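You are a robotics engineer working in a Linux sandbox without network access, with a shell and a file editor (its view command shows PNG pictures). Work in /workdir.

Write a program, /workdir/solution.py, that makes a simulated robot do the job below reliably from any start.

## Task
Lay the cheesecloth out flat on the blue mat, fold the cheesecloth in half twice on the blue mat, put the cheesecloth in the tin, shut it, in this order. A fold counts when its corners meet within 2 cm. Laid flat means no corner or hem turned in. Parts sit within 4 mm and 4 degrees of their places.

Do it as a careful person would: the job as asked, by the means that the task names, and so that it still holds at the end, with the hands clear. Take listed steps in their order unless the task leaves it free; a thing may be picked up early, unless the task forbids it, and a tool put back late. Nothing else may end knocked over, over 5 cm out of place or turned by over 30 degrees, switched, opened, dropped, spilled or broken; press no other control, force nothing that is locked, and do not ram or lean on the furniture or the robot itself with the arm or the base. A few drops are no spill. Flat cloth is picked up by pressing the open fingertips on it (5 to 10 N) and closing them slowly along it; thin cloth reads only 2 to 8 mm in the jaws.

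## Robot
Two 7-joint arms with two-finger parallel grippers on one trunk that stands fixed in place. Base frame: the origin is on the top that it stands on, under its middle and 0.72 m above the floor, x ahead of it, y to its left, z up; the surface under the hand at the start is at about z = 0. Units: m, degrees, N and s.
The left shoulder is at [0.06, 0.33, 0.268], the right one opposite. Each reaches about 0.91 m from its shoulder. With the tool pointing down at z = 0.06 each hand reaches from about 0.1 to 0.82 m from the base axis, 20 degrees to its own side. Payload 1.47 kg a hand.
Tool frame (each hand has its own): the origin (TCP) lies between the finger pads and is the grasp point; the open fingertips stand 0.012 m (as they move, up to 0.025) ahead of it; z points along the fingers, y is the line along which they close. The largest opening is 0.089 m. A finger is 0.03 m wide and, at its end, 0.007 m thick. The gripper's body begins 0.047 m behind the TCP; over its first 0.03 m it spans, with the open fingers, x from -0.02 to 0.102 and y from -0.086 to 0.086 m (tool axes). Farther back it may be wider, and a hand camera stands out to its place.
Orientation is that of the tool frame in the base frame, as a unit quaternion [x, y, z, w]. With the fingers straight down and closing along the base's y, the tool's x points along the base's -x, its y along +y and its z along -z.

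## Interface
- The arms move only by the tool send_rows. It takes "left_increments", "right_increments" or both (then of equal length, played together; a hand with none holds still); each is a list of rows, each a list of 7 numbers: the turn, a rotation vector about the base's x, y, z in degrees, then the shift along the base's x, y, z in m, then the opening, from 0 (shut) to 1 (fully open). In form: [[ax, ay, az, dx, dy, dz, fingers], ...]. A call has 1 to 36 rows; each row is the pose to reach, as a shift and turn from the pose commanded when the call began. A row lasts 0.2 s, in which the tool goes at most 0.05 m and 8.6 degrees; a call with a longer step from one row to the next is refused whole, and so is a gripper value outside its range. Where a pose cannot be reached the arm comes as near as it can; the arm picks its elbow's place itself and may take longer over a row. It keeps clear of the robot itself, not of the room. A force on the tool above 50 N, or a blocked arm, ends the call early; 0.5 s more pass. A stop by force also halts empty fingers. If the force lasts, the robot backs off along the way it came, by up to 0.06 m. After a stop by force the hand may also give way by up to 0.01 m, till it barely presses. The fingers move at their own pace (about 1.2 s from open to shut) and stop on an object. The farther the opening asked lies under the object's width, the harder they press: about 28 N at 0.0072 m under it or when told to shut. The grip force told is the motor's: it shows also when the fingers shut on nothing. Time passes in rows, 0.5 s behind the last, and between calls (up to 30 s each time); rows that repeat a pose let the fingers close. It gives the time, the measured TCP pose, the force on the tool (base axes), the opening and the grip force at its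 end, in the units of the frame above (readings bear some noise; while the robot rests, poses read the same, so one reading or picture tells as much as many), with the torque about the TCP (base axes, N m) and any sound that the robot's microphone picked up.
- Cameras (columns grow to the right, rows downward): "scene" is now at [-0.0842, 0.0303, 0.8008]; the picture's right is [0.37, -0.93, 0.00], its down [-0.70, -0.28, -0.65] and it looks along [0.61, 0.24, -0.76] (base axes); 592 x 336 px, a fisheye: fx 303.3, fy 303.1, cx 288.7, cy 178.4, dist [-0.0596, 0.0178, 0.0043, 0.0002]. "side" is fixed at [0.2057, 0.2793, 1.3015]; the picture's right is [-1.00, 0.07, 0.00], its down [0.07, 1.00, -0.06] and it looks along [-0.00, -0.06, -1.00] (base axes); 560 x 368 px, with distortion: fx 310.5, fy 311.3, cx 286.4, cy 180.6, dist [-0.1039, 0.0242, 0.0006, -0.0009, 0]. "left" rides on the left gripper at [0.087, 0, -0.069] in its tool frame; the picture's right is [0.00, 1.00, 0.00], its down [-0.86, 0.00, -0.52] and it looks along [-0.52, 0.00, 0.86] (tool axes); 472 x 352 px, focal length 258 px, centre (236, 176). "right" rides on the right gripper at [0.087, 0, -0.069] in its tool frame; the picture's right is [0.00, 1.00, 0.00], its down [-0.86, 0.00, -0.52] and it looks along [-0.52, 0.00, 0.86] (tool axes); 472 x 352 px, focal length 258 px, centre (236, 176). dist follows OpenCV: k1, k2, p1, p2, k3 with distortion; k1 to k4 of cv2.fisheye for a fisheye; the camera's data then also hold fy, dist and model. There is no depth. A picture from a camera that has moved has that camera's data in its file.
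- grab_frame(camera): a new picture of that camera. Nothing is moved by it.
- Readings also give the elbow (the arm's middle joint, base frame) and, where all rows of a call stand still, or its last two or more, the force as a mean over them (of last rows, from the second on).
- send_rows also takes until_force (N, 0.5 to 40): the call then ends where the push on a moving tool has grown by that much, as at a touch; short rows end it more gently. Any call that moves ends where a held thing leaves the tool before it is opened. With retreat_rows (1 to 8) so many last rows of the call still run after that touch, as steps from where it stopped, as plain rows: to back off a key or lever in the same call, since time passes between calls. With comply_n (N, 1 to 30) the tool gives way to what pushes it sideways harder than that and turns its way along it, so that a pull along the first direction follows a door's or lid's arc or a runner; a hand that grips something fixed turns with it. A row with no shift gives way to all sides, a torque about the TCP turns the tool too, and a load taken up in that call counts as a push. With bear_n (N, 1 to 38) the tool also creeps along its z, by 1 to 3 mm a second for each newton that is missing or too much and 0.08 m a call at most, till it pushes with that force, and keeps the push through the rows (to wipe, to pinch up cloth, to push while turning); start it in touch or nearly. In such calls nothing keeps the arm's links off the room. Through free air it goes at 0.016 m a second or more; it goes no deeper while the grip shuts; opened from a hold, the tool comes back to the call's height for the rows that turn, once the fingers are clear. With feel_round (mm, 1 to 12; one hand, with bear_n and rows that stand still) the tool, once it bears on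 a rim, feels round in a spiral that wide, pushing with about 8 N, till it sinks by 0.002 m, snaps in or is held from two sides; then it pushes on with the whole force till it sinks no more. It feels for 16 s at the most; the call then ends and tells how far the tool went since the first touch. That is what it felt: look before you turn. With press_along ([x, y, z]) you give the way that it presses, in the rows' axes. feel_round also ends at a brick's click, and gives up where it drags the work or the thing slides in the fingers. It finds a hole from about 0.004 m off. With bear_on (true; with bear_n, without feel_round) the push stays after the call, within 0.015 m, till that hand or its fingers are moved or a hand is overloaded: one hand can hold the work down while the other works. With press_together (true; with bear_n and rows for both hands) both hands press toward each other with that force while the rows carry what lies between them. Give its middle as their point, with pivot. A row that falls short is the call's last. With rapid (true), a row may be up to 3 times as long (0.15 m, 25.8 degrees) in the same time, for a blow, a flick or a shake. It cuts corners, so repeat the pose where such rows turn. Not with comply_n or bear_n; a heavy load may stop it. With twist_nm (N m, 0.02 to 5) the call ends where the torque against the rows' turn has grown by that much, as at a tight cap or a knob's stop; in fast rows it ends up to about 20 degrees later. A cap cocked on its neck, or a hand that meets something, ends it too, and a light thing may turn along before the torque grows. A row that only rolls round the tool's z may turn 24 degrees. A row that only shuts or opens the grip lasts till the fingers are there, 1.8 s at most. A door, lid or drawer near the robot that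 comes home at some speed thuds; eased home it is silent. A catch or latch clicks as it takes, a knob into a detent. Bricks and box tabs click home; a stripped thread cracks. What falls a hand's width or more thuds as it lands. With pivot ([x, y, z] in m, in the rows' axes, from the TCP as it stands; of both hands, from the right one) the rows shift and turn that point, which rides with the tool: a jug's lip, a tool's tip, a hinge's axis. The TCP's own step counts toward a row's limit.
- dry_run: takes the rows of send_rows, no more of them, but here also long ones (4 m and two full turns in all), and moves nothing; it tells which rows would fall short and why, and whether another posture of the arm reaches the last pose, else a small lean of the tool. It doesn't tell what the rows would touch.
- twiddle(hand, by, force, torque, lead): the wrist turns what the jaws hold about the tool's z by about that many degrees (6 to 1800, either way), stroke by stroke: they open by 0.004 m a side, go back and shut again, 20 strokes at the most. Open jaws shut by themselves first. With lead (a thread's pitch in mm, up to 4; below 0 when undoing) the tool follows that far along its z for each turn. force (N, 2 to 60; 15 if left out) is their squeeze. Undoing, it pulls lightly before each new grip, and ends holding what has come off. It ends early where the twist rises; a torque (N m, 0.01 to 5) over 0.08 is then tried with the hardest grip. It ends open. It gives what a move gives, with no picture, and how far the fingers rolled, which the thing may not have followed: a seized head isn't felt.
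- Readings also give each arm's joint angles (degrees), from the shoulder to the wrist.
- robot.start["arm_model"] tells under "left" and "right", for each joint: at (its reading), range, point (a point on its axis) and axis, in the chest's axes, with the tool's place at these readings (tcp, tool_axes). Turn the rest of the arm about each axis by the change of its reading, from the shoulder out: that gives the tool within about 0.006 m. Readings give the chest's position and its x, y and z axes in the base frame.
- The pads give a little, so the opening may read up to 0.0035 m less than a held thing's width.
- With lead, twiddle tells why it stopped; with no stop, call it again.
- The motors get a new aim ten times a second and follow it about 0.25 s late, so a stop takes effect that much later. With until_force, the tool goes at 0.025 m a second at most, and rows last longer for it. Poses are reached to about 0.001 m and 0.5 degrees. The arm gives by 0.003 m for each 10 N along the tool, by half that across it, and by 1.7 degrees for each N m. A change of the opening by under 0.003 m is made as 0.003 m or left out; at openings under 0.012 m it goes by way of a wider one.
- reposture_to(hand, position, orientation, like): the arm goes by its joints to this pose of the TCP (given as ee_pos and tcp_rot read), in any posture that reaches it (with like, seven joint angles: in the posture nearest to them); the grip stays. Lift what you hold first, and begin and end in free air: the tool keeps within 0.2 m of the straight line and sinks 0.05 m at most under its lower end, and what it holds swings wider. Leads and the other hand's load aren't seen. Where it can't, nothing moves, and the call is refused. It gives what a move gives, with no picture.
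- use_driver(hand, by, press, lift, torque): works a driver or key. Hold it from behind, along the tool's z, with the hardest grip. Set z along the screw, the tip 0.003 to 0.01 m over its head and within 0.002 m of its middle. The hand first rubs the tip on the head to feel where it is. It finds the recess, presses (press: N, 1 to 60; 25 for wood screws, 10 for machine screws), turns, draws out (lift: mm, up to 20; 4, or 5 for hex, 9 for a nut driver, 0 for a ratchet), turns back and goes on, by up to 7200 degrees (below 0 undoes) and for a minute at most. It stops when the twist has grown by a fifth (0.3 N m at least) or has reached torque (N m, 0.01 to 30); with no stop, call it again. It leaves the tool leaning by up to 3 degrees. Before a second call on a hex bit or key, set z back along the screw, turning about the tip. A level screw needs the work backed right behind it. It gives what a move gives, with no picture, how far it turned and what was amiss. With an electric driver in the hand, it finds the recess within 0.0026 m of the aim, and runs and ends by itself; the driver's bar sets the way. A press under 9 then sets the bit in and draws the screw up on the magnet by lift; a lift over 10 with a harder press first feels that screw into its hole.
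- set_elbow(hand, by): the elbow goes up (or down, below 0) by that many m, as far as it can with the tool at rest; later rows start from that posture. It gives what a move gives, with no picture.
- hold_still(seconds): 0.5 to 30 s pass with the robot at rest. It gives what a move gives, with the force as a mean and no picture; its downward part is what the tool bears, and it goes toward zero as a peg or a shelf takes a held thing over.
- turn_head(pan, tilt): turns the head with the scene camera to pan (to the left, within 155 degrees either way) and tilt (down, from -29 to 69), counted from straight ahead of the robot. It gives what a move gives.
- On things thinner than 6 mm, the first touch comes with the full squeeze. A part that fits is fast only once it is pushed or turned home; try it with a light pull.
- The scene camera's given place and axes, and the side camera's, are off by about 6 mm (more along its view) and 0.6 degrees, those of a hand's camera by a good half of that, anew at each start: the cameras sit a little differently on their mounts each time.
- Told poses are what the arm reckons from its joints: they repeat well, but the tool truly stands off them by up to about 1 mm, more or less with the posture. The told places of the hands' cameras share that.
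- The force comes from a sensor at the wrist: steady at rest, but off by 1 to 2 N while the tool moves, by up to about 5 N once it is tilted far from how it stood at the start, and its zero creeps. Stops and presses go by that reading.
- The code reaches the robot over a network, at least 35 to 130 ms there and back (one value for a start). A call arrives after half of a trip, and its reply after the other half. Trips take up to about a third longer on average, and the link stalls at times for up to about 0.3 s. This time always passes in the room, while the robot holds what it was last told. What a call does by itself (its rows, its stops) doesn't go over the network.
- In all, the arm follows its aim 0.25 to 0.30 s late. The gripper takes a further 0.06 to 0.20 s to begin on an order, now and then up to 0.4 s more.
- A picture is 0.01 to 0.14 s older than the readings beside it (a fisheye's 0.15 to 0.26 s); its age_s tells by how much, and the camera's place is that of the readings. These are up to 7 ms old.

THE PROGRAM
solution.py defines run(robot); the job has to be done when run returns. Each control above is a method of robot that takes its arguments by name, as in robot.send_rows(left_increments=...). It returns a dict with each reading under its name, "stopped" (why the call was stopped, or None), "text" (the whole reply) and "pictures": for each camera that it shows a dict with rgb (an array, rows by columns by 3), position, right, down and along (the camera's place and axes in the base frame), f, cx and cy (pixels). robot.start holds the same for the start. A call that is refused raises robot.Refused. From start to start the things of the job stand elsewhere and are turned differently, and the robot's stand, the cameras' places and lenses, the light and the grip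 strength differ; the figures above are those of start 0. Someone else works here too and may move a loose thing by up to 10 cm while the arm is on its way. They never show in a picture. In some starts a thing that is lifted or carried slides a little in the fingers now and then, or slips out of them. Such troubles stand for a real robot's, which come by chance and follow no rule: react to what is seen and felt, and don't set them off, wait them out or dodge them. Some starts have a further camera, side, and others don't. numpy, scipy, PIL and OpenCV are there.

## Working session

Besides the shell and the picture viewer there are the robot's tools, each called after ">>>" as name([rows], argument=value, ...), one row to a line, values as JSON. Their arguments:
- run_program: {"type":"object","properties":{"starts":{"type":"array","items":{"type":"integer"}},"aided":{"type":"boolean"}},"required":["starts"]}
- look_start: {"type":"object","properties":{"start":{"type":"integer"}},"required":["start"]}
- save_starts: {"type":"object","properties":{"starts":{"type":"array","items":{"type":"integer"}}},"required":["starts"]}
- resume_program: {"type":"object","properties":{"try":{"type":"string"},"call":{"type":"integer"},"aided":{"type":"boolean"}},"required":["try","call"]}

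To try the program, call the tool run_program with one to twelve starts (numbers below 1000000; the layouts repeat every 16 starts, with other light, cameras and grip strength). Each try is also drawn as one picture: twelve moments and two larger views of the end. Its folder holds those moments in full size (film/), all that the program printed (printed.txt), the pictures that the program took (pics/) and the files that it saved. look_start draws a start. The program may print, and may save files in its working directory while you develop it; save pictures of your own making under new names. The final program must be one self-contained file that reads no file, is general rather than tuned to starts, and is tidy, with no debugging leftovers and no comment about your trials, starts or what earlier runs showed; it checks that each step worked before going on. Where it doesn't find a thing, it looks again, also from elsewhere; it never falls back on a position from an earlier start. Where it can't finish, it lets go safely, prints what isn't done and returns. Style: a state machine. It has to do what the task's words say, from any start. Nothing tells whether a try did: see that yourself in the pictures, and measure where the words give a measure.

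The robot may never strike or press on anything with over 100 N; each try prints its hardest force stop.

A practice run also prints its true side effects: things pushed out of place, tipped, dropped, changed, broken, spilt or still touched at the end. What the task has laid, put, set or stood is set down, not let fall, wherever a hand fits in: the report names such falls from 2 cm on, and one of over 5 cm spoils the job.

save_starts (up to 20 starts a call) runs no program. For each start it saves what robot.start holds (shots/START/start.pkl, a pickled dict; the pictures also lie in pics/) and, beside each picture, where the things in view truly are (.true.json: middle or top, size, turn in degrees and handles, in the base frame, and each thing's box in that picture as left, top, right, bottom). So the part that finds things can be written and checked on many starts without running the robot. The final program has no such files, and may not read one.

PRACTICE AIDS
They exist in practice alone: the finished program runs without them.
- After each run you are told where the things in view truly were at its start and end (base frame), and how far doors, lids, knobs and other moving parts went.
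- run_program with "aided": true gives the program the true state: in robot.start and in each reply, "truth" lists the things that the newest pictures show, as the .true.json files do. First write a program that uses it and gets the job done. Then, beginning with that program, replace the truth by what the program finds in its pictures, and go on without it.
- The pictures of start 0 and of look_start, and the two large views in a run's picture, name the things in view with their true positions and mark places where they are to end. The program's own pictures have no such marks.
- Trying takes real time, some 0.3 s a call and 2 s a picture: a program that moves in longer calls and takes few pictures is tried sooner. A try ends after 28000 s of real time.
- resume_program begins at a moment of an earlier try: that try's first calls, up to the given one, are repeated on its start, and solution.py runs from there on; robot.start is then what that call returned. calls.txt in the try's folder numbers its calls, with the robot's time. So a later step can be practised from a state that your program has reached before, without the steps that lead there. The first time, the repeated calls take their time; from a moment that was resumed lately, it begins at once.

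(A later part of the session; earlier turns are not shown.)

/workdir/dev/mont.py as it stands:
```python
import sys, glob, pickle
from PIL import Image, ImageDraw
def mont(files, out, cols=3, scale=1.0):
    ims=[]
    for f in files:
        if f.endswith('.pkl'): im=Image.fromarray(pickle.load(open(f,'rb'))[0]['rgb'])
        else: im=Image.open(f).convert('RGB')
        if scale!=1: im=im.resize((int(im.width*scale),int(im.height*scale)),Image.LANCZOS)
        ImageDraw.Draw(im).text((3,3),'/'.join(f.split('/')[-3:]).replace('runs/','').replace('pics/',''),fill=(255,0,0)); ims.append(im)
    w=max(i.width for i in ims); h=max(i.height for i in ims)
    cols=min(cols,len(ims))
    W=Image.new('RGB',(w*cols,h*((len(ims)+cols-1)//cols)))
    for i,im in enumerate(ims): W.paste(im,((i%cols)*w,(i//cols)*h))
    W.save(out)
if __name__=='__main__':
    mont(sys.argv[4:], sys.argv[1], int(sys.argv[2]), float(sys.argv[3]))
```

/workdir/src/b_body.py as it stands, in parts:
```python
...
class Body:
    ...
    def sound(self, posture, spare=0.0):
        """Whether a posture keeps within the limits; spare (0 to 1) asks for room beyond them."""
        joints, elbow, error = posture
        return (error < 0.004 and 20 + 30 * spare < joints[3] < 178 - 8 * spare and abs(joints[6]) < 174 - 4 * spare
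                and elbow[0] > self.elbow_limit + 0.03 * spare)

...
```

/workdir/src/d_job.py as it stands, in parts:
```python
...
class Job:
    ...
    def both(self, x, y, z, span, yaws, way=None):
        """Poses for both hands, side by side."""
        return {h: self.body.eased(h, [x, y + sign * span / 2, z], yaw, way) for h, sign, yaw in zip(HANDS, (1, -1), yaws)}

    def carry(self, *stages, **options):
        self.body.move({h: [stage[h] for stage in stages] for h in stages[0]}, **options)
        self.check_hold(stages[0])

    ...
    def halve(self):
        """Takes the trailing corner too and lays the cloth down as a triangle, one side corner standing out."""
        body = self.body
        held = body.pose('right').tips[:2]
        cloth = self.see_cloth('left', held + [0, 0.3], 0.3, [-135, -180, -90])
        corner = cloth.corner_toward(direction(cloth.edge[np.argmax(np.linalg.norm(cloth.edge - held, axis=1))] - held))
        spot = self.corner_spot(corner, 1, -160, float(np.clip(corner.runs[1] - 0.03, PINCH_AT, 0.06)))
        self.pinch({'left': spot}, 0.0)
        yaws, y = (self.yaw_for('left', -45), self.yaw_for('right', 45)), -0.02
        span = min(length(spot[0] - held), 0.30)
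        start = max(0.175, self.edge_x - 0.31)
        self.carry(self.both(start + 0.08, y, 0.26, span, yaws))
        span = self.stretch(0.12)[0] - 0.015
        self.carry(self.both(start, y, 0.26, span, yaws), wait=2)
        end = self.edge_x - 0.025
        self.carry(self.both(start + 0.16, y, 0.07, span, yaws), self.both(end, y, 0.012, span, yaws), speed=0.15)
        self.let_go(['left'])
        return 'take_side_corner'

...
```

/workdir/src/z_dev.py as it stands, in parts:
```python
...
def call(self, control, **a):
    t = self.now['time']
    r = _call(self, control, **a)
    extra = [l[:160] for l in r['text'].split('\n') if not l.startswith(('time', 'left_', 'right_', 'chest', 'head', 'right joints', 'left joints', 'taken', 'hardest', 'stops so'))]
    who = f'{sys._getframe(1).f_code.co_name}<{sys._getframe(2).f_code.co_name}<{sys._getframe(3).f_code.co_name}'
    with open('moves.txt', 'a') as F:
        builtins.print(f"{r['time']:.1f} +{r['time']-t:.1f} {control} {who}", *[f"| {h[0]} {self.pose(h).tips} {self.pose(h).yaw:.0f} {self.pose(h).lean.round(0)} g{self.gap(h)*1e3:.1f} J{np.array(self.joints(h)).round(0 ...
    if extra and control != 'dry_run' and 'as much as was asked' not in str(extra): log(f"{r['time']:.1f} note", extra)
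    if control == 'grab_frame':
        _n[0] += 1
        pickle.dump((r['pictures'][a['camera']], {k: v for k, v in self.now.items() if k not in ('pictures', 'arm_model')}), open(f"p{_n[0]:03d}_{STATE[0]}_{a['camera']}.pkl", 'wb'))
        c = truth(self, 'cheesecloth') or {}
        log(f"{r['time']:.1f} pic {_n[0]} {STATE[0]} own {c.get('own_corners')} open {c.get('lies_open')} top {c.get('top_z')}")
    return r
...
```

```bash
cd /workdir; python3 - <<'EOF'
s=open('src/z_dev.py').read()
s=s.replace("""f'{sys._getframe(1).f_code.co_name}<{sys._getframe(2).f_code.co_name}<{sys._getframe(3).f_code.co_name}'""","""'<'.join(f.name for f in traceback.extract_stack()[-2:-6:-1] if f.name not in ('play', '<module>'))""")
open('src/z_dev.py','w').write(s)
EOF
cat > build.sh <<'EOF'
cat src/a_geo.py src/b_body.py src/c_see.py src/d_job.py src/z_dev.py src/$1.py > solution.py
EOF
sh build.sh x1; for n in 0 1 2 4 13 14; do python3 dev/mock.py $n; done; cut -c1-220 /tmp/mock_start1/moves.txt
```

```text
['fold2'] 1
Traceback (most recent call last):
  File "<string>", line 726, in run
  File "<string>", line 581, in halve
  File "<string>", line 549, in carry
  File "<string>", line 238, in move
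sol.Setback: the right arm cannot go straight to [ 0.18 -0.22  0.29]

['halve'] 0
Traceback (most recent call last):
  File "<string>", line 726, in run
  File "<string>", line 580, in halve
  File "<string>", line 539, in stretch
  File "<string>", line 238, in move
sol.Setback: the right arm cannot go straight to [ 0.26 -0.23  0.29]

['halve'] 0
['fold2'] 1
Traceback (most recent call last):
  File "<string>", line 726, in run
  File "<string>", line 580, in halve
  File "<string>", line 539, in stretch
  File "<string>", line 238, in move
sol.Setback: the right arm cannot go straight to [ 0.26 -0.23  0.29]

['halve'] 0
Traceback (most recent call last):
  File "<string>", line 726, in run
  File "<string>", line 580, in halve
  File "<string>", line 539, in stretch
  File "<string>", line 238, in move
sol.Setback: the right arm cannot go straight to [ 0.32 -0.22  0.28]

['halve'] 0
1.0 +1.0 turn_head run 
3.0 +2.0 send_rows move<go<see_cloth | r [ 0.257 -0.137  0.217] 0 [-15.   0.] g88.7 J[41, -28, -4, 140, 7, 80, -144] F[0.0, 0.0, 0.0] 
3.1 +0.1 grab_frame picture<table_view<see_cloth<see 
6.1 +3.0 reposture_to go<pinch<draw_out<run | r [ 0.339 -0.152  0.094] -146 [0. 0.] g88.7 J[33, -17, 0, 154, 0, 43, -2] F[0.0, 0.0, 0.0] 
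6.9 +0.8 send_rows move<pinch<draw_out | r [ 0.339 -0.152  0.054] -146 [0. 0.] g39.9 J[33, -11, 0, 156, 0, 34, -2] F[0.0, 0.0, 0.0] 
8.1 +1.2 send_rows move<pinch<draw_out | r [ 0.339 -0.152  0.004] -146 [0. 0.] g39.9 J[33, 0, 0, 158, 0, 23, -2] F[0.0, 0.0, 0.0] 
10.5 +2.4 send_rows pinch<draw_out<run | r [ 0.339 -0.152  0.004] -146 [0. 0.] g3.0 J[33, 0, 0, 158, 0, 23, -2] F[0.0, 0.0, 0.0] 
11.3 +0.8 send_rows move<pinch<draw_out | r [ 0.339 -0.152  0.029] -146 [0. 0.] g3.0 J[33, -6, 0, 157, 0, 29, -2] F[0.0, 0.0, 0.0] 
14.7 +3.4 send_rows move<carry<draw_out | r [0.32 0.14 0.35] -225 [0. 0.] g3.0 J[42, 15, 24, 76, -6, 91, 110] F[0.0, 0.0, 0.0] 
18.5 +3.8 send_rows move<carry<draw_out | r [ 0.32 -0.25  0.02] -225 [0. 0.] g3.0 J[18, -15, -1, 169, -1, 26, 63] F[0.0, 0.0, 0.0] 
21.5 +3.0 reposture_to go<see_cloth<see<halve | l [0.32  0.027 0.187] -90 [ 0. 15.] g89.0 J[55, -2, 0, 121, -9, 74, 148] F[0.0, 0.0, 0.0] 
21.6 +0.1 grab_frame picture<table_view<see_cloth<see 
23.6 +2.0 send_rows move<pinch<halve | l [0.354 0.039 0.054] -135 [-0. -0.] g39.9 J[50, 4, -5, 140, 1, 36, 89] F[0.0, 0.0, 0.0] 
24.8 +1.2 send_rows move<pinch<halve | l [0.354 0.039 0.004] -135 [-0.  0.] g39.9 J[50, 12, -5, 141, 2, 27, 88] F[0.0, 0.0, 0.0] 
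27.2 +2.4 send_rows pinch<halve<run | l [0.354 0.039 0.004] -135 [-0.  0.] g3.0 J[50, 12, -5, 141, 2, 27, 88] F[0.0, 0.0, 0.0] 
28.0 +0.8 send_rows move<pinch<halve | l [0.354 0.039 0.029] -135 [0. 0.] g3.0 J[50, 8, -5, 141, 1, 32, 89] F[0.0, 0.0, 0.0] 
30.0 +2.0 send_rows move<carry<halve | l [0.255 0.126 0.26 ] -135 [0. 0.] g3.0 J[50, -39, -3, 141, -2, 78, 94] F[0.0, 0.0, 0.0] | r [ 0.255 -0.166  0.26 ] -225 [0. 0.] g3.0 J[27, -46, 9, 145, 7, 81, 78] F[0.0, 0.0, 0.0] 
33.0 +3.0 send_rows move<stretch<halve | l [0.255 0.186 0.26 ] -135 [0. 0.] g3.0 J[48, -49, -8, 146, -6, 82, 88] F[0.0, 0.0, 0.0] | r [ 0.255 -0.226  0.26 ] -225 [0. 0.] g3.0 J[25, -53, 2, 148, 2, 85, 71] F[0.0, 0.0, 0.0
```

```bash
cd /workdir; python3 - <<'EOF'
s=open('src/b_body.py').read()
s=s.replace("self.elbow_limit + 0.03 * spare","max(self.elbow_limit + 0.04, -0.04) * spare + self.elbow_limit * (1 - spare)")
open('src/b_body.py','w').write(s)
s=open('src/d_job.py').read()
s=s.replace("self.carry(self.both(start + 0.08, y, 0.26, span, yaws))","self.carry(self.both(0.35, y, 0.26, span, yaws))").replace("45)), -0.02","45)), 0.0")
open('src/d_job.py','w').write(s)
EOF
sh build.sh x1; for n in 0 1 2 3 4 6 12 13 14; do python3 dev/mock.py $n; done; cut -c1-220 /tmp/mock_start1/moves.txt | tail -n +18
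```

```text
['fold2'] 1
['fold2'] 1
['fold2'] 1
['fold2'] 1
['fold2'] 1
['fold2'] 1
['fold2'] 1
['fold2'] 1
['fold2'] 1
32.8 +3.0 send_rows move<stretch<halve | l [0.35  0.206 0.26 ] -135 [0. 0.] g3.0 J[42, -33, -14, 137, -8, 76, 76] F[0.0, 0.0, 0.0] | r [ 0.35  -0.206  0.26 ] -225 [0. 0.] g3.0 J[22, -32, 1, 137, 1, 75, 68] F[0.0, 0.0, 0.
34.6 +1.8 send_rows move<carry<halve | l [0.175 0.198 0.26 ] -135 [-16.  19.] g3.0 J[47, -36, 2, 138, 1, 103, 93] F[0.0, 0.0, 0.0] | r [ 0.175 -0.198  0.26 ] -225 [-16. -19.] g3.0 J[28, -38, 16, 138, 5, 103, 83] F[0.0, 0
37.8 +3.2 send_rows move<carry<halve | l [0.42  0.198 0.012] -135 [0. 0.] g3.0 J[41, 6, -21, 147, 5, 27, 62] F[0.0, 0.0, 0.0] | r [ 0.42  -0.198  0.012] -225 [ 0. -0.] g3.0 J[17, 6, 3, 147, -1, 27, 66] F[0.0, 0.0, 0.0] 
39.4 +1.6 send_rows let_go<halve<run | l [0.42  0.198 0.012] -135 [0. 0.] g48.8 J[41, 6, -21, 147, 5, 27, 62] F[0.0, 0.0, 0.0] 
40.4 +1.0 send_rows move<let_go<halve | l [0.42  0.198 0.082] -135 [0. 0.] g48.8 J[42, -6, -22, 145, -3, 40, 68] F[0.0, 0.0, 0.0] 
42.6 +2.2 send_rows move<go<see_cloth | l [ 0.254 -0.044  0.187] -135 [11. 11.] g88.7 J[61, -3, 9, 123, -14, 67, 121] F[0.0, 0.0, 0.0] 
42.7 +0.1 grab_frame picture<table_view<see_cloth<see 
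45.7 +3.0 reposture_to go<pinch<take_side_corner<run | l [ 0.232 -0.01   0.094] -227 [0. 0.] g88.7 J[63, -7, 0, 144, 0, 43, 16] F[0.0, 0.0, 0.0] 
46.5 +0.8 send_rows move<pinch<take_side_corner | l [ 0.232 -0.01   0.054] -227 [0. 0.] g39.9 J[63, -1, 0, 146, 0, 35, 16] F[0.0, 0.0, 0.0] 
47.7 +1.2 send_rows move<pinch<take_side_corner | l [ 0.232 -0.01   0.004] -227 [0. 0.] g39.9 J[63, 7, 0, 148, 0, 25, 16] F[0.0, 0.0, 0.0] 
50.1 +2.4 send_rows pinch<take_side_corner<run | l [ 0.232 -0.01   0.004] -227 [0. 0.] g3.0 J[63, 7, 0, 148, 0, 25, 16] F[0.0, 0.0, 0.0] 
50.9 +0.8 send_rows move<pinch<take_side_corner | l [ 0.232 -0.01   0.029] -227 [0. 0.] g3.0 J[63, 3, 0, 147, 0, 30, 16] F[0.0, 0.0, 0.0] 
53.7 +2.8 send_rows move<carry<lay | l [0.365 0.28  0.29 ] -270 [-5.  0.] g3.0 J[54, -36, -33, 128, -16, 88, -62] F[0.0, 0.0, 0.0] | r [0.365 0.04  0.29 ] -270 [-0.  0.] g3.0 J[29, 0, 22, 103, 0, 77, 141] F[0.0, 0.0, 0.0
56.3 +2.6 send_rows move<stretch<lay | l [0.365 0.33  0.29 ] -270 [-5.  0.] g3.0 J[51, -39, -36, 128, -20, 90, -67] F[0.0, 0.0, 0.0] | r [ 0.365 -0.01   0.29 ] -270 [-0.  0.] g3.0 J[26, -8, 19, 111, 3, 77, 134] F[0.0, 0.
56.4 +0.1 grab_frame picture<dev<lay<run 
58.6 +2.2 send_rows move<carry<lay | l [0.485 0.376 0.204] -270 [ 0. -0.] g3.0 J[60, -18, -61, 125, -17, 65, -82] F[0.0, 0.0, 0.0] | r [0.485 0.044 0.204] -270 [ 0. -0.] g3.0 J[26, 19, 18, 93, -6, 69, 136] F[0.0, 0.0, 0.
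62.8 +4.2 send_rows move<carry<lay | l [0.159 0.376 0.009] -270 [-35.   0.] g3.0 J[47, -21, -65, 168, -28, 62, -78] F[0.0, 0.0, 0.0] | r [0.159 0.044 0.009] -270 [-0.  0.] g3.0 J[44, 8, 30, 146, -9, 27, 172] F[0.0, 0.0, 
64.4 +1.6 send_rows let_go<lay<run | l [0.159 0.376 0.023] -270 [-35.   0.] g48.8 J[43, -26, -62, 167, -30, 67, -77] F[0.0, 0.0, 0.0] | r [0.159 0.044 0.009] -270 [-0.  0.] g48.8 J[44, 8, 30, 146, -9, 27, 172] F[0.0, 0.0
65.4 +1.0 send_rows move<let_go<lay | l [0.159 0.376 0.093] -270 [-35.   0.] g48.8 J[36, -42, -49, 163, -27, 88, -73] F[0.0, 0.0, 0.0] | r [0.159 0.044 0.079] -270 [-0.  0.] g48.8 J[42, -5, 34, 144, 4, 40, 162] F[0.0, 0.
68.4 +3.0 reposture_to go<park<inspect<run | l [0.38 0.55 0.2 ] -150 [0. 0.] g48.8 J[-35, -15, 0, 133, 0, 62, -5] F[0.0, 0.0, 0.0] 
71.4 +3.0 reposture_to go<see_cloth<see<inspect | r [0.258 0.127 0.326] -270 [0. 0.] g48.8 J[67, 4, 0, 92, 0, 84, 157] F[0.0, 0.0, 0.0] 
72.2 +0.8 send_rows set_grips<go<see_cloth<see | r [0.258 0.127 0.326] -270 [0. 0.] g88.7 J[67, 4, 0, 92, 0, 84, 157] F[0.0, 0.0, 0.0] 
72.3 +0.1 grab_frame picture<table_view<see_cloth<see 
74.5 +2.2 send_rows move<pinch<fold1 | l [0.377 0.343 0.057] -90 [0. 0.] g39.9 J[-29, -15, 29, 159, 13, 36, 78] F[0.0, 0.0, 0.0] | r [0.377 0.078 0.057] -270 [0. 0.] g39.9 J[58, 20, -6, 117, 3, 43, 140] F[0.0, 0.0, 0.0] 
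75.7 +1.2 send_rows move<pinch<fold1 | l [0.377 0.343 0.007] -90 [0. 0.] g39.9 J[-33, -4, 32, 160, 5, 23, 84] F[0.0, 0.0, 0.0] | r [0.377 0.078 0.007] -270 [0. 0.] g39.9 J[57, 26, -5, 118, 4, 36, 140] F[0.0, 0.0, 0.0] 
78.1 +2.4 send_rows pinch<fold1<run | l [0.377 0.343 0.007] -90 [0. 0.] g3.0 J[-33, -4, 32, 160, 5, 23, 84] F[0.0, 0.0, 0.0] | r [0.377 0.078 0.007] -270 [0. 0.] g3.0 J[57, 26, -5, 118, 4, 36, 140] F[0.0, 0.0, 0.0] 
78.9 +0.8 send_rows move<pinch<fold1 | l [0.377 0.343 0.032] -90 [0. 0.] g3.0 J[-32, -10, 32, 160, 11, 30, 80] F[0.0, 0.0, 0.0] | r [0.377 0.078 0.032] -270 [0. 0.] g3.0 J[57, 23, -5, 117, 3, 40, 140] F[0.0, 0.0, 0.0] 
80.5 +1.6 send_rows move<carry<fold1 | l [0.481 0.343 0.047] -90 [0. 0.] g3.0 J[-35, 7, 33, 138, -7, 36, 93] F[0.0, 0.0, 0.0] | r [0.481 0.078 0.047] -270 [0. 0.] g3.0 J[50, 33, -7, 99, 5, 49, 131] F[0.0, 0.0, 0.0] 
82.5 +2.0 send_rows move<carry<fold1 | l [0.376 0.343 0.09 ] -90 [0. 0.] g3.0 J[-32, -22, 31, 157, 16, 44, 75] F[0.0, 0.0, 0.0] | r [0.376 0.078 0.09 ] -270 [0. 0.] g3.0 J[58, 17, -6, 116, 2, 48, 141] F[0.0, 0.0, 0.0] 
82.6 +0.1 grab_frame picture<dev<fold1<run 
82.7 +0.1 grab_frame picture<dev<fold1<run 
84.9 +2.2 send_rows move<fold1<run | l [0.259 0.342 0.011] -90 [-15.  -1.] g3.0 J[-32, -18, 33, 168, 15, 43, 76] F[0.0, 0.0, 0.0] | r [0.259 0.078 0.011] -270 [0. 0.] g3.0 J[66, 16, -2, 132, 1, 31, 153] F[0.0, 0.0, 0.0] 
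85.0 +0.1 grab_frame picture<dev<fold1<run 
86.6 +1.6 send_rows let_go<fold1<run | l [0.259 0.342 0.017] -90 [-15.  -1.] g48.8 J[-32, -19, 32, 168, 15, 45, 75] F[0.0, 0.0, 0.0] | r [0.259 0.078 0.011] -270 [0. 0.] g48.8 J[66, 16, -2, 132, 1, 31, 153] F[0.0, 0.0, 0
87.6 +1.0 send_rows move<let_go<fold1 | l [0.259 0.342 0.087] -90 [-15.  -1.] g48.8 J[-30, -35, 28, 164, 16, 64, 73] F[0.0, 0.0, 0.0] | r [0.259 0.078 0.081] -270 [0. 0.] g48.8 J[66, 7, -2, 130, 0, 43, 154] F[0.0, 0.0, 0
87.7 +0.1 grab_frame picture<dev<fold1<run 
90.7 +3.0 reposture_to go<park<fold1<run | r [ 0.4  -0.22  0.2 ] -200 [0. 0.] g48.8 J[18, -22, 0, 139, 0, 63, 38] F[0.0, 0.0, 0.0] 
93.7 +3.0 reposture_to go<see_cloth<see<fold1 | l [0.289 0.194 0.247] -90 [ 0. 15.] g48.8 J[42, -33, 0, 139, -11, 84, 134] F[0.0, 0.0, 0.0] 
94.5 +0.8 send_rows set_grips<go<see_cloth<see | l [0.289 0.194 0.247] -90 [ 0. 15.] g88.7 J[42, -33, 0, 139, -11, 84, 134] F[0.0, 0.0, 0.0] 
94.6 +0.1 grab_frame picture<table_view<see_cloth<see 
97.6 +3.0 reposture_to go<pinch<fold2<run | l [0.328 0.339 0.097] -180 [0. 0.] g88.7 J[-2, -32, 0, 165, 0, 47, -2] F[0.0, 0.0, 0.0] 
98.4 +0.8 send_rows move<pinch<fold2 | l [0.328 0.339 0.057] -180 [0. 0.] g39.9 J[-2, -25, 0, 168, 0, 37, -2] F[0.0, 0.0, 0.0] 
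99.6 +1.2 send_rows move<pinch<fold2 | l [0.328 0.339 0.007] -180 [0. 0.] g39.9 J[-2, -12, 0, 170, 0, 23, -2] F[0.0, 0.0, 0.0] 
102.0 +2.4 send_rows pinch<fold2<run | l [0.328 0.339 0.007] -180 [0. 0.] g3.0 J[-2, -12, 0, 170, 0, 23, -2] F[0.0, 0.0, 0.0] 
102.8 +0.8 send_rows move<pinch<fold2 | l [0.328 0.339 0.032] -180 [0. 0.] g3.0 J[-2, -19, 0, 169, 0, 30, -2] F[0.0, 0.0, 0.0] 
102.9 +0.1 grab_frame picture<dev<fold2<run 
104.9 +2.0 send_rows move<fold2<run | l [0.328 0.22  0.085] -180 [0. 0.] g3.0 J[10, -26, 13, 162, 8, 43, 16] F[0.0, 0.0, 0.0] 
105.0 +0.1 grab_frame picture<dev<fold2<run 
107.2 +2.2 send_rows move<fold2<run | l [0.328 0.101 0.015] -180 [0. 0.] g3.0 J[13, 1, 27, 153, -1, 26, 41] F[0.0, 0.0, 0.0] 
107.3 +0.1 grab_frame picture<dev<fold2<run 
108.9 +1.6 send_rows let_go<fold2<run | l [0.328 0.101 0.015] -180 [0. 0.] g48.8 J[13, 1, 27, 153, -1, 26, 41] F[0.0, 0.0, 0.0] 
109.9 +1.0 send_rows move<let_go<fold2 | l [0.328 0.101 0.085] -180 [0. 0.] g48.8 J[13, -13, 28, 150, 9, 41, 34] F[0.0, 0.0, 0.0] 
112.9 +3.0 reposture_to go<see_cloth<see<fold2 | l [0.362 0.135 0.206] -180 [0. 0.] g48.8 J[33, -21, 0, 138, 0, 64, 33] F[0.0, 0.0, 0.0] 
113.7 +0.8 send_rows set_grips<go<see_cloth<see | l [0.362 0.135 0.206] -180 [0. 0.] g88.7 J[33, -21, 0, 138, 0, 64, 33] F[0.0, 0.0, 0.0] 
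113.8 +0.1 grab_frame picture<table_view<see_cloth<see 
```

>>> run_program(starts=[0,1,2,3,4,13], aided=true)

```text
start 0: the program ran to its end; ended at 3 s after 3 calls; force stops 0; side effects: none; picture: runs/009_start0/film.png
truly, at the start (base frame, m): cheesecloth middle [0.357, -0.159, 0.017], its own corners [[0.275, -0.187, 0.003], [0.284, -0.099, 0.001], [0.316, -0.063, 0.001], [0.497, -0.163, 0.002]], 32% lying open; blue mat top [0.325, 0.2, 0.003], turned 90.0 degrees; tin top [0.402, 0.54, 0.004], turned 90.0 degrees; tin lid middle [0.073, 0.624, 0.02], turned 43.0 degrees
truly, at the end (base frame, m): cheesecloth middle [0.357, -0.159, 0.017], its own corners [[0.275, -0.187, 0.003], [0.284, -0.099, 0.001], [0.316, -0.063, 0.001], [0.497, -0.163, 0.002]], 32% lying open; blue mat top [0.325, 0.2, 0.003], turned 90.0 degrees; tin top [0.402, 0.54, 0.004], turned 90.0 degrees; tin lid middle [0.073, 0.624, 0.02], turned 43.0 degrees
h).tips} {self.pose(h).yaw:.0f} {self.pose(h).lean.round(0)} g{self.gap(h)*1e3:.1f} J{np.array(self.joints(h)).round(0).astype(int).tolist()} F{self.now[h+'_ft_force']}" for h in HANDS if h + '_increments' in a or a.get('hand') == h], *extra, file=F)
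                      ~^^^^^^^^
KeyError: 'time'

['draw_out'] 4

start 1: the program ran to its end; ended at 3 s after 3 calls; force stops 0; side effects: none; picture: runs/009_start1/film.png
truly, at the start (base frame, m): cheesecloth middle [0.208, -0.137, 0.018], its own corners [[0.127, -0.19, 0.001], [0.116, -0.099, 0.001], [0.158, -0.024, 0.002], [0.363, -0.167, 0.001]], 37% lying open; blue mat top [0.225, 0.25, 0.003], turned 90.0 degrees; tin top [0.302, 0.59, 0.004], turned 90.0 degrees; tin lid middle [0.007, 0.719, 0.02], turned -37.0 degrees; tin middle [0.302, 0.59, 0.025], turned 90.0 degrees
truly, at the end (base frame, m): cheesecloth middle [0.208, -0.137, 0.018], its own corners [[0.127, -0.19, 0.001], [0.116, -0.099, 0.001], [0.158, -0.024, 0.002], [0.363, -0.167, 0.001]], 37% lying open; blue mat top [0.225, 0.25, 0.003], turned 90.0 degrees; tin top [0.302, 0.59, 0.004], turned 90.0 degrees; tin lid middle [0.007, 0.719, 0.02], turned -37.0 degrees; tin middle [0.302, 0.59, 0.025], turned 90.0 degrees
h).tips} {self.pose(h).yaw:.0f} {self.pose(h).lean.round(0)} g{self.gap(h)*1e3:.1f} J{np.array(self.joints(h)).round(0).astype(int).tolist()} F{self.now[h+'_ft_force']}" for h in HANDS if h + '_increments' in a or a.get('hand') == h], *extra, file=F)
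                      ~^^^^^^^^
KeyError: 'time'

['draw_out'] 4

start 2: the program ran to its end; ended at 4 s after 3 calls; force stops 0; side effects: none; picture: runs/009_start2/film.png
truly, at the start (base frame, m): cheesecloth middle [0.231, -0.187, 0.016], its own corners [[0.134, -0.193, 0.004], [0.153, -0.105, 0.001], [0.207, -0.071, 0.001], [0.358, -0.258, 0.002]], 36% lying open; blue mat top [0.275, 0.25, 0.003], turned 90.0 degrees; tin top [0.352, 0.59, 0.004], turned 90.0 degrees; tin lid middle [0.025, 0.634, 0.02], turned 78.0 degrees; tin middle [0.352, 0.59, 0.025], turned 90.0 degrees
truly, at the end (base frame, m): cheesecloth middle [0.231, -0.187, 0.016], its own corners [[0.134, -0.193, 0.004], [0.153, -0.105, 0.001], [0.207, -0.071, 0.001], [0.358, -0.258, 0.002]], 36% lying open; blue mat top [0.275, 0.25, 0.003], turned 90.0 degrees; tin top [0.352, 0.59, 0.004], turned 90.0 degrees; tin lid middle [0.025, 0.634, 0.02], turned 78.0 degrees; tin middle [0.352, 0.59, 0.025], turned 90.0 degrees
h).tips} {self.pose(h).yaw:.0f} {self.pose(h).lean.round(0)} g{self.gap(h)*1e3:.1f} J{np.array(self.joints(h)).round(0).astype(int).tolist()} F{self.now[h+'_ft_force']}" for h in HANDS if h + '_increments' in a or a.get('hand') == h], *extra, file=F)
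                      ~^^^^^^^^
KeyError: 'time'

['draw_out'] 4

start 3: the program ran to its end; ended at 3 s after 3 calls; force stops 0; side effects: none; picture: runs/009_start3/film.png
truly, at the start (base frame, m): cheesecloth middle [0.307, -0.122, 0.019], its own corners [[0.234, -0.184, 0.001], [0.236, -0.085, 0.001], [0.239, -0.028, 0.008], [0.46, -0.141, 0.002]], 37% lying open; blue mat top [0.275, 0.25, 0.003], turned 90.0 degrees; tin top [0.352, 0.59, 0.004], turned 90.0 degrees; tin lid middle [0.002, 0.628, 0.02], turned 73.0 degrees; tin middle [0.352, 0.59, 0.025], turned 90.0 degrees
truly, at the end (base frame, m): cheesecloth middle [0.307, -0.122, 0.019], its own corners [[0.234, -0.184, 0.001], [0.236, -0.085, 0.001], [0.239, -0.028, 0.008], [0.46, -0.141, 0.002]], 37% lying open; blue mat top [0.275, 0.25, 0.003], turned 90.0 degrees; tin top [0.352, 0.59, 0.004], turned 90.0 degrees; tin lid middle [0.002, 0.628, 0.02], turned 73.0 degrees; tin middle [0.352, 0.59, 0.025], turned 90.0 degrees
h).tips} {self.pose(h).yaw:.0f} {self.pose(h).lean.round(0)} g{self.gap(h)*1e3:.1f} J{np.array(self.joints(h)).round(0).astype(int).tolist()} F{self.now[h+'_ft_force']}" for h in HANDS if h + '_increments' in a or a.get('hand') == h], *extra, file=F)
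                      ~^^^^^^^^
KeyError: 'time'

['draw_out'] 4

start 4: the program ran to its end; ended at 3 s after 3 calls; force stops 0; side effects: none; picture: runs/009_start4/film.png
truly, at the start (base frame, m): cheesecloth middle [0.307, -0.13, 0.018], its own corners [[0.217, -0.14, 0.001], [0.213, -0.053, 0.001], [0.297, -0.02, 0.001], [0.443, -0.204, 0.001]], 36% lying open; blue mat top [0.325, 0.25, 0.003], turned 90.0 degrees; tin top [0.402, 0.59, 0.004], turned 90.0 degrees; tin lid middle [-0.012, 0.582, 0.02], turned 94.0 degrees; tin middle [0.402, 0.59, 0.025], turned 90.0 degrees
truly, at the end (base frame, m): cheesecloth middle [0.307, -0.13, 0.018], its own corners [[0.217, -0.14, 0.001], [0.213, -0.053, 0.001], [0.297, -0.02, 0.001], [0.443, -0.204, 0.001]], 36% lying open; blue mat top [0.325, 0.25, 0.003], turned 90.0 degrees; tin top [0.402, 0.59, 0.004], turned 90.0 degrees; tin lid middle [-0.012, 0.582, 0.02], turned 94.0 degrees; tin middle [0.402, 0.59, 0.025], turned 90.0 degrees
h).tips} {self.pose(h).yaw:.0f} {self.pose(h).lean.round(0)} g{self.gap(h)*1e3:.1f} J{np.array(self.joints(h)).round(0).astype(int).tolist()} F{self.now[h+'_ft_force']}" for h in HANDS if h + '_increments' in a or a.get('hand') == h], *extra, file=F)
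                      ~^^^^^^^^
KeyError: 'time'

['draw_out'] 4

start 13: the program ran to its end; ended at 3 s after 3 calls; force stops 0; side effects: none; picture: runs/009_start13/film.png
truly, at the start (base frame, m): cheesecloth middle [0.237, -0.185, 0.018], its own corners [[0.155, -0.244, 0.003], [0.156, -0.139, 0.001], [0.166, -0.095, 0.001], [0.389, -0.193, 0.002]], 36% lying open; blue mat top [0.275, 0.15, 0.003], turned 90.0 degrees; tin top [0.352, 0.49, 0.004], turned 90.0 degrees; tin lid middle [0.044, 0.563, 0.02], turned 48.0 degrees
truly, at the end (base frame, m): cheesecloth middle [0.237, -0.185, 0.018], its own corners [[0.155, -0.244, 0.003], [0.156, -0.139, 0.001], [0.166, -0.095, 0.001], [0.389, -0.193, 0.002]], 36% lying open; blue mat top [0.275, 0.15, 0.003], turned 90.0 degrees; tin top [0.352, 0.49, 0.004], turned 90.0 degrees; tin lid middle [0.044, 0.563, 0.02], turned 48.0 degrees
h).tips} {self.pose(h).yaw:.0f} {self.pose(h).lean.round(0)} g{self.gap(h)*1e3:.1f} J{np.array(self.joints(h)).round(0).astype(int).tolist()} F{self.now[h+'_ft_force']}" for h in HANDS if h + '_increments' in a or a.get('hand') == h], *extra, file=F)
                      ~^^^^^^^^
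KeyError: 'time'

['draw_out'] 4
```

```bash
cd /workdir; sed -i "s/r\['time'\]/self.now['time']/g" src/z_dev.py; sh build.sh x1; python3 dev/mock.py 0; python3 -c "
import pickle
p,r=pickle.load(open('runs/008_start1/p001_heap_right.pkl','rb')); print({k:(v if k!='rgb' else v.shape) for k,v in p.items()}); print(r['text'][:600])"
```

```text
['fold2'] 1
{'position': array([ 0.3332, -0.1672,  0.27  ]), 'right': array([-9.e-04, -1.e+00,  1.e-04]), 'down': array([-9.611e-01,  8.000e-04,  2.765e-01]), 'along': array([-2.765e-01,  2.000e-04, -9.611e-01]), 'f': 258.4, 'cx': 236.0, 'cy': 176.0, 'age_s': 0.095, 'rgb': (352, 472, 3)}
taken
```

>>> run_program(starts=[0,1,2,3,4,13], aided=true)

```text
start 0: the program ran to its end; ended at 143 s after 70 calls; force stops 0; side effects: none; picture: runs/010_start0/film.png
truly, at the start (base frame, m): cheesecloth middle [0.357, -0.159, 0.017], its own corners [[0.275, -0.187, 0.003], [0.284, -0.099, 0.001], [0.316, -0.063, 0.001], [0.497, -0.163, 0.002]], 32% lying open; blue mat top [0.325, 0.2, 0.003], turned 90.0 degrees; tin top [0.402, 0.54, 0.004], turned 90.0 degrees; tin lid middle [0.073, 0.624, 0.02], turned 43.0 degrees
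truly, at the end (base frame, m): cheesecloth middle [0.324, 0.117, 0.011], its own corners [[0.223, 0.211, 0.004], [0.296, 0.08, 0.043], [0.324, 0.024, 0.016], [0.267, 0.02, 0.004]], 33% lying open; blue mat top [0.325, 0.2, 0.003], turned 90.0 degrees; tin top [0.402, 0.54, 0.004], turned 90.0 degrees; tin lid middle [0.073, 0.624, 0.02], turned 43.0 degrees
['fold2'] 409

start 1: the program ran to its end; ended at 77 s after 34 calls; force stops 0; side effects: strain cloth is still touched; picture: runs/010_start1/film.png
truly, at the start (base frame, m): cheesecloth middle [0.208, -0.137, 0.018], its own corners [[0.127, -0.19, 0.001], [0.116, -0.099, 0.001], [0.158, -0.024, 0.002], [0.363, -0.167, 0.001]], 37% lying open; blue mat top [0.225, 0.25, 0.003], turned 90.0 degrees; tin top [0.302, 0.59, 0.004], turned 90.0 degrees; tin lid middle [0.007, 0.719, 0.02], turned -37.0 degrees; tin middle [0.302, 0.59, 0.025], turned 90.0 degrees
truly, at the end (base frame, m): cheesecloth middle [0.495, 0.21, 0.093], its own corners [[0.478, 0.356, 0.193], [0.502, 0.354, -0.047], [0.514, 0.065, -0.047], [0.482, 0.067, 0.189]], 13% lying open; blue mat top [0.225, 0.25, 0.003], turned 90.0 degrees; tin top [0.302, 0.59, 0.004], turned 90.0 degrees; tin lid middle [0.007, 0.719, 0.02], turned -37.0 degrees; tin middle [0.302, 0.59, 0.025], turned 90.0 degrees
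[0]}, **options)
    ~~~~~~~~~~~~~~^^^^^^^^^^^^^^^^^^^^^^^^^^^^^^^^^^^^^^^^^^^^^^^^^^^^^^^^^^^^^^^^^^^
  File "solution.py", line 238, in move
    raise Setback(f'the {hand} arm cannot go straight to {poses[-1].pos.round(2)}')
<run_path>.Setback: the right arm cannot go straight to [0.16 0.08 0.03]

['lay'] 233

start 2: the program ran to its end; ended at 155 s after 72 calls; force stops 0; side effects: none; picture: runs/010_start2/film.png
truly, at the start (base frame, m): cheesecloth middle [0.231, -0.187, 0.016], its own corners [[0.134, -0.193, 0.004], [0.153, -0.105, 0.001], [0.207, -0.071, 0.001], [0.358, -0.258, 0.002]], 36% lying open; blue mat top [0.275, 0.25, 0.003], turned 90.0 degrees; tin top [0.352, 0.59, 0.004], turned 90.0 degrees; tin lid middle [0.025, 0.634, 0.02], turned 78.0 degrees; tin middle [0.352, 0.59, 0.025], turned 90.0 degrees
truly, at the end (base frame, m): cheesecloth middle [0.309, 0.159, 0.014], its own corners [[0.233, 0.105, 0.024], [0.311, 0.108, 0.028], [0.343, 0.092, 0.008], [0.292, 0.081, 0.004]], 26% lying open; blue mat top [0.275, 0.25, 0.003], turned 90.0 degrees; tin top [0.352, 0.59, 0.004], turned 90.0 degrees; tin lid middle [0.025, 0.634, 0.02], turned 78.0 degrees
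['fold2'] 460

start 3: the program ran to its end; ended at 51 s after 17 calls; force stops 0; side effects: strain cloth is still touched; picture: runs/010_start3/film.png
truly, at the start (base frame, m): cheesecloth middle [0.307, -0.122, 0.019], its own corners [[0.234, -0.184, 0.001], [0.236, -0.085, 0.001], [0.239, -0.028, 0.008], [0.46, -0.141, 0.002]], 37% lying open; blue mat top [0.275, 0.25, 0.003], turned 90.0 degrees; tin top [0.352, 0.59, 0.004], turned 90.0 degrees; tin lid middle [0.002, 0.628, 0.02], turned 73.0 degrees; tin middle [0.352, 0.59, 0.025], turned 90.0 degrees
truly, at the end (base frame, m): cheesecloth middle [0.352, -0.08, 0.013], its own corners [[0.287, 0.008, 0.005], [0.449, 0.053, 0.006], [0.333, -0.119, 0.001], [0.352, -0.258, 0.005]], 43% lying open; blue mat top [0.275, 0.25, 0.003], turned 90.0 degrees; tin top [0.352, 0.59, 0.004], turned 90.0 degrees; tin lid middle [0.002, 0.628, 0.02], turned 73.0 degrees
{'left': spot}, 0.0)
    ~~~~~~~~~~^^^^^^^^^^^^^^^^^^^^^
  File "solution.py", line 505, in pinch
    self.check_hold(poses)
    ~~~~~~~~~~~~~~~^^^^^^^
  File "solution.py", line 515, in check_hold
    raise Setback(f'the {hand} hand holds no cloth')
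<run_path>.Setback: the left hand holds no cloth

['halve'] 126

start 4: the program ran to its end; ended at 157 s after 71 calls; force stops 0; side effects: none; picture: runs/010_start4/film.png
truly, at the start (base frame, m): cheesecloth middle [0.307, -0.13, 0.018], its own corners [[0.217, -0.14, 0.001], [0.213, -0.053, 0.001], [0.297, -0.02, 0.001], [0.443, -0.204, 0.001]], 36% lying open; blue mat top [0.325, 0.25, 0.003], turned 90.0 degrees; tin top [0.402, 0.59, 0.004], turned 90.0 degrees; tin lid middle [-0.012, 0.582, 0.02], turned 94.0 degrees; tin middle [0.402, 0.59, 0.025], turned 90.0 degrees
truly, at the end (base frame, m): cheesecloth middle [0.327, 0.176, 0.013], its own corners [[0.332, 0.243, 0.035], [0.301, 0.164, 0.054], [0.344, 0.1, 0.017], [0.29, 0.103, 0.004]], 23% lying open; blue mat top [0.325, 0.25, 0.003], turned 90.0 degrees; tin top [0.402, 0.59, 0.004], turned 90.0 degrees; tin lid middle [-0.012, 0.582, 0.02], turned 94.0 degrees
['fold2'] 445

start 13: the program ran to its end; ended at 150 s after 72 calls; force stops 0; side effects: none; picture: runs/010_start13/film.png
truly, at the start (base frame, m): cheesecloth middle [0.237, -0.185, 0.018], its own corners [[0.155, -0.244, 0.003], [0.156, -0.139, 0.001], [0.166, -0.095, 0.001], [0.389, -0.193, 0.002]], 36% lying open; blue mat top [0.275, 0.15, 0.003], turned 90.0 degrees; tin top [0.352, 0.49, 0.004], turned 90.0 degrees; tin lid middle [0.044, 0.563, 0.02], turned 48.0 degrees
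truly, at the end (base frame, m): cheesecloth middle [0.31, 0.073, 0.011], its own corners [[0.208, 0.135, 0.004], [0.313, -0.016, 0.01], [0.297, -0.018, 0.008], [0.236, -0.015, 0.004]], 32% lying open; blue mat top [0.275, 0.15, 0.003], turned 90.0 degrees; tin top [0.352, 0.49, 0.004], turned 90.0 degrees; tin lid middle [0.044, 0.563, 0.02], turned 48.0 degrees
['fold2'] 446
```

```bash
cd /workdir; for s in 0 2 3; do echo == $s; cut -c1-230 runs/010_start$s/log.txt; done; python3 dev/mont.py pics/a.png 4 1.0 runs/010_start0/p*.pkl
```

```text
== 0
3.7 pic 1 draw_out own [[0.275, -0.187, 0.003], [0.284, -0.099, 0.001], [0.316, -0.063, 0.001], [0.497, -0.163, 0.002]] open 0.32 top 0.051
     C([ 0.503 -0.164] ang 90 out 6 run 116,91 sc 1.00) = own 3 err [ 6. -1.]
     C([ 0.282 -0.09 ] ang 92 out 117 run 49,20 sc 0.56) = own 1 err [-2.  9.]
     C([ 0.321 -0.066] ang 105 out 109 run 39,130 sc 0.49) = own 2 err [ 5. -3.]
     area 0.0282 wood -0.287
31.4 pic 2 halve own [[0.323, -0.018, 0.001], [0.407, 0.123, 0.008], [0.337, -0.079, 0.001], [0.384, -0.255, 0.02]] open 0.49 top 0.034
     C([0.4   0.122] ang 95 out 83 run 123,109 sc 0.93) = own 1 err [-7. -1.]
     area 0.0457 wood -0.267
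58.9 pic 3 take_side_corner own [[0.301, -0.001, 0.004], [0.496, 0.214, 0.006], [0.403, 0.028, 0.004], [0.525, -0.18, 0.012]] open 0.64 top 0.025
     C([0.295 0.003] ang 89 out -177 run 256,184 sc 1.00) = own 0 err [-6.  4.]
     C([ 0.511 -0.194] ang 79 out -108 run 20,33 sc 0.40) None
     area 0.0439 wood -0.268
74.3 pic 4 hang own [[0.458, 0.256, 0.279], [0.478, 0.263, 0.04], [0.46, -0.021, 0.025], [0.465, -0.04, 0.291]] open 0.08 top 0.304
89.3 pic 5 inspect own [[0.225, 0.3, 0.004], [0.509, 0.319, 0.006], [0.527, 0.025, 0.005], [0.248, 0.014, 0.004]] open 0.98 top 0.018
     C([0.528 0.028] ang 91 out -45 run 334,301 sc 1.00) = own 2 err [1. 3.]
     C([0.243 0.015] ang 90 out -137 run 42,42 sc 0.47) = own 3 err [-5.  1.]
     C([0.223 0.31 ] ang 113 out 149 run 256,27 sc 0.14) = own 0 err [-2. 10.]
     area 0.0894 wood -0.301
105.4 pic 6 mid own [[0.246, 0.294, 0.004], [0.394, 0.303, 0.1], [0.41, 0.022, 0.072], [0.271, 0.008, 0.004]] open 0.59 top 0.1
105.4 pic 7 mid own [[0.246, 0.294, 0.004], [0.394, 0.303, 0.1], [0.41, 0.022, 0.072], [0.271, 0.008, 0.004]] open 0.6 top 0.1
108.5 pic 8 land own [[0.249, 0.292, 0.007], [0.295, 0.277, 0.025], [0.332, -0.002, 0.007], [0.266, 0.003, 0.004]] open 0.5 top 0.025
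111.5 pic 9 freed own [[0.249, 0.292, 0.005], [0.291, 0.277, 0.033], [0.331, 0.0, 0.01], [0.266, 0.003, 0.004]] open 0.5 top 0.033
117.5 pic 10 fold1 own [[0.249, 0.292, 0.005], [0.291, 0.277, 0.033], [0.331, 0.0, 0.01], [0.266, 0.003, 0.004]] open 0.5 top 0.033
     C([ 0.258 -0.003] ang 88 out -136 run 39,45 sc 0.99) = own 3 err [-8. -6.]
     C([0.241 0.293] ang 90 out 137 run 317,155 sc 0.98) = own 0 err [-8.  1.]
     C([0.387 0.301] ang 85 out 49 run 155,317 sc 0.67) None
     C([ 0.402 -0.005] ang 80 out -46 run 317,85 sc 0.66) None
     area 0.0442 wood -0.271
132.6 pic 11 lift own [[0.242, 0.301, 0.004], [0.28, 0.274, 0.054], [0.327, 0.021, 0.01], [0.267, 0.016, 0.004]] open 0.49 top 0.057
134.7 pic 12 mid own [[0.241, 0.3, 0.011], [0.285, 0.158, 0.107], [0.326, 0.021, 0.011], [0.267, 0.016, 0.004]] open 0.4 top 0.112
136.7 pic 13 land own [[0.228, 0.207, 0.004], [0.293, 0.069, 0.039], [0.325, 0.022, 0.018], [0.267, 0.016, 0.004]] open 0.32 top 0.041
142.9 pic 14 fold2 own [[0.223, 0.211, 0.004], [0.296, 0.08, 0.043], [0.324, 0.024, 0.016], [0.267, 0.02, 0.004]] open 0.33 top 0.043
     C([0.405 0.03 ] ang 87 out -44 run 155,146 sc 0.98) None
     C([0.267 0.024] ang 93 out -133 run 146,49 sc 0.91) = own 3 err [-0.  4.]
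     C([0.203 0.214] ang 82 out -180 run 65,45 sc 0.41) None
     area 0.0290 wood -0.272
== 2
3.4 pic 1 draw_out own [[0.134, -0.193, 0.004], [0.153, -0.105, 0.001], [0.207, -0.071, 0.001], [0.358, -0.258, 0.002]] open 0.36 top 0.054
     C([ 0.358 -0.254] ang 94 out -30 run 91,80 sc 0.93) = own 3 err [0. 4.]
     C([ 0.205 -0.074] ang 95 out 99 run 16,49 sc 0.42) = own 2 err [-2. -3.]
     C([ 0.156 -0.102] ang 83 out 104 run 39,39 sc 0.34) = own 1 err [3. 3.]
     C([ 0.136 -0.197] ang 124 out 150 run 30,14 sc 0.01) = own 0 err [ 2. -4.]
     area 0.0293 wood -0.415
30.3 pic 2 halve own [[0.284, -0.055, 0.001], [0.369, 0.11, 0.006], [0.326, -0.117, 0.001], [0.356, -0.256, 0.005]] open 0.46 top 0.04
     C([0.372 0.117] ang 95 out 86 run 164,103 sc 0.91) = own 1 err [3. 7.]
     area 0.0435 wood -0.370
63.6 pic 3 take_side_corner own [[0.244, -0.012, 0.002], [0.441, 0.202, 0.005], [0.351, 0.007, 0.001], [0.472, -0.189, 0.001]] open 0.64 top 0.026
     C([ 0.249 -0.01 ] ang 90 out -177 run 230,195 sc 1.00) = own 0 err [5. 2.]
     area 0.0440 wood -0.371
83.9 pic 4 hang own [[0.409, 0.311, 0.278], [0.425, 0.304, 0.039], [0.407, 0.019, 0.039], [0.412, 0.013, 0.276]] open 0.06 top 0.305
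99.1 pic 5 inspect own [[0.195, 0.353, 0.005], [0.46, 0.36, 0.005], [0.462, 0.065, 0.004], [0.222, 0.067, 0.004]] open 0.9 top 0.029
     C([0.463 0.067] ang 88 out -45 run 317,285 sc 0.99) = own 2 err [1. 2.]
     C([0.192 0.067] ang 90 out -137 run 285,317 sc 0.88) None
     C([0.203 0.375] ang 72 out 108 run 30,30 sc 0.33) None
     C([0.465 0.364] ang 69 out 50 run 16,317 sc 0.11) = own 1 err [5. 4.]
     area 0.0790 wood -0.418
118.6 pic 6 mid own [[0.217, 0.348, 0.007], [0.361, 0.352, 0.079], [0.363, 0.065, 0.07], [0.277, 0.068, 0.004]] open 0.53 top 0.099
118.6 pic 7 mid own [[0.217, 0.348, 0.007], [0.361, 0.352, 0.079], [0.363, 0.065, 0.07], [0.277, 0.068, 0.004]] open 0.53 top 0.099
121.1 pic 8 land own [[0.201, 0.346, 0.007], [0.26, 0.355, 0.006], [0.332, 0.075, 0.007], [0.288, 0.071, 0.004]] open 0.45 top 0.028
124.2 pic 9 freed own [[0.201, 0.345, 0.007], [0.266, 0.346, 0.007], [0.334, 0.079, 0.008], [0.288, 0.071, 0.004]] open 0.45 top 0.031
130.0 pic 10 fold1 own [[0.201, 0.345, 0.007], [0.266, 0.346, 0.007], [0.334, 0.079, 0.008], [0.288, 0.071, 0.004]] open 0.45 top 0.031
     C([0.26  0.062] ang 83 out -129 run 53,317 sc 0.87) None
     C([0.2   0.353] ang 92 out 152 run 317,42 sc 0.80) = own 0 err [-1.  8.]
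     C([0.383 0.07 ] ang 78 out -46 run 334,53 sc 0.42) None
     area 0.0407 wood -0.374
142.2 pic 11 lift own [[0.207, 0.358, 0.004], [0.271, 0.342, 0.039], [0.336, 0.091, 0.008], [0.291, 0.082, 0.004]] open 0.43 top 0.053
144.6 pic 12 mid own [[0.223, 0.21, 0.057], [0.289, 0.226, 0.094], [0.336, 0.091, 0.008], [0.291, 0.082, 0.004]] open 0.29 top 0.114
147.0 pic 13 land own [[0.239, 0.157, 0.018], [0.303, 0.132, 0.025], [0.342, 0.096, 0.02], [0.292, 0.081, 0.004]] open 0.24 top 0.046
155.0 pic 14 fold2 own [[0.233, 0.105, 0.024], [0.311, 0.108, 0.028], [0.343, 0.092, 0.008], [0.292, 0.081, 0.004]] open 0.26 top 0.042
     C([0.229 0.103] ang 86 out -137 run 33,97 sc 0.90) = own 0 err [-4. -2.]
     C([0.268 0.072] ang 97 out -124 run 130,33 sc 0.79) None
     C([0.389 0.083] ang 83 out -42 run 155,123 sc 0.72) None
     C([0.368 0.237] ang 100 out 52 run 146,155 sc 0.36) None
     area 0.0230 wood -0.373
== 3
3.2 pic 1 draw_out own [[0.234, -0.184, 0.001], [0.236, -0.085, 0.001], [0.239, -0.028, 0.008], [0.46, -0.141, 0.002]] open 0.37 top 0.061
     C([ 0.46  -0.138] ang 93 out -17 run 85,103 sc 0.96) = own 3 err [0. 3.]
     C([ 0.24  -0.025] ang 80 out 164 run 45,42 sc 0.73) = own 2 err [1. 3.]
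     C([ 0.241 -0.186] ang 135 out -158 run 27,14 sc 0.00) = own 0 err [ 7. -2.]
     area 0.0309 wood -0.441
35.1 pic 2 halve own [[0.286, 0.008, 0.006], [0.448, 0.064, 0.004], [0.333, -0.12, 0.001], [0.352, -0.258, 0.005]] open 0.43 top 0.05
     C([0.452 0.059] ang 85 out 27 run 57,57 sc 0.53) = own 1 err [ 4. -5.]
     area 0.0387 wood -0.416
Traceback (most recent call last):
  File "solution.py", line 726, in run
    state = globals()[state](job) if state in globals() else getattr(job, state)()
                                                             ~~~~~~~~~~~~~~~~~~~^^
  File "solution.py", line 575, in halve
    self.pinch({'left': spot}, 0.0)
    ~~~~~~~~~~^^^^^^^^^^^^^^^^^^^^^
  File "solution.py", line 505, in pinch
    self.check_hold(poses)
    ~~~~~~~~~~~~~~~^^^^^^^
  File "solution.py", line 515, in check_hold
    raise Setback(f'the {hand} hand holds no cloth')
<run_path>.Setback: the left hand holds no cloth
```

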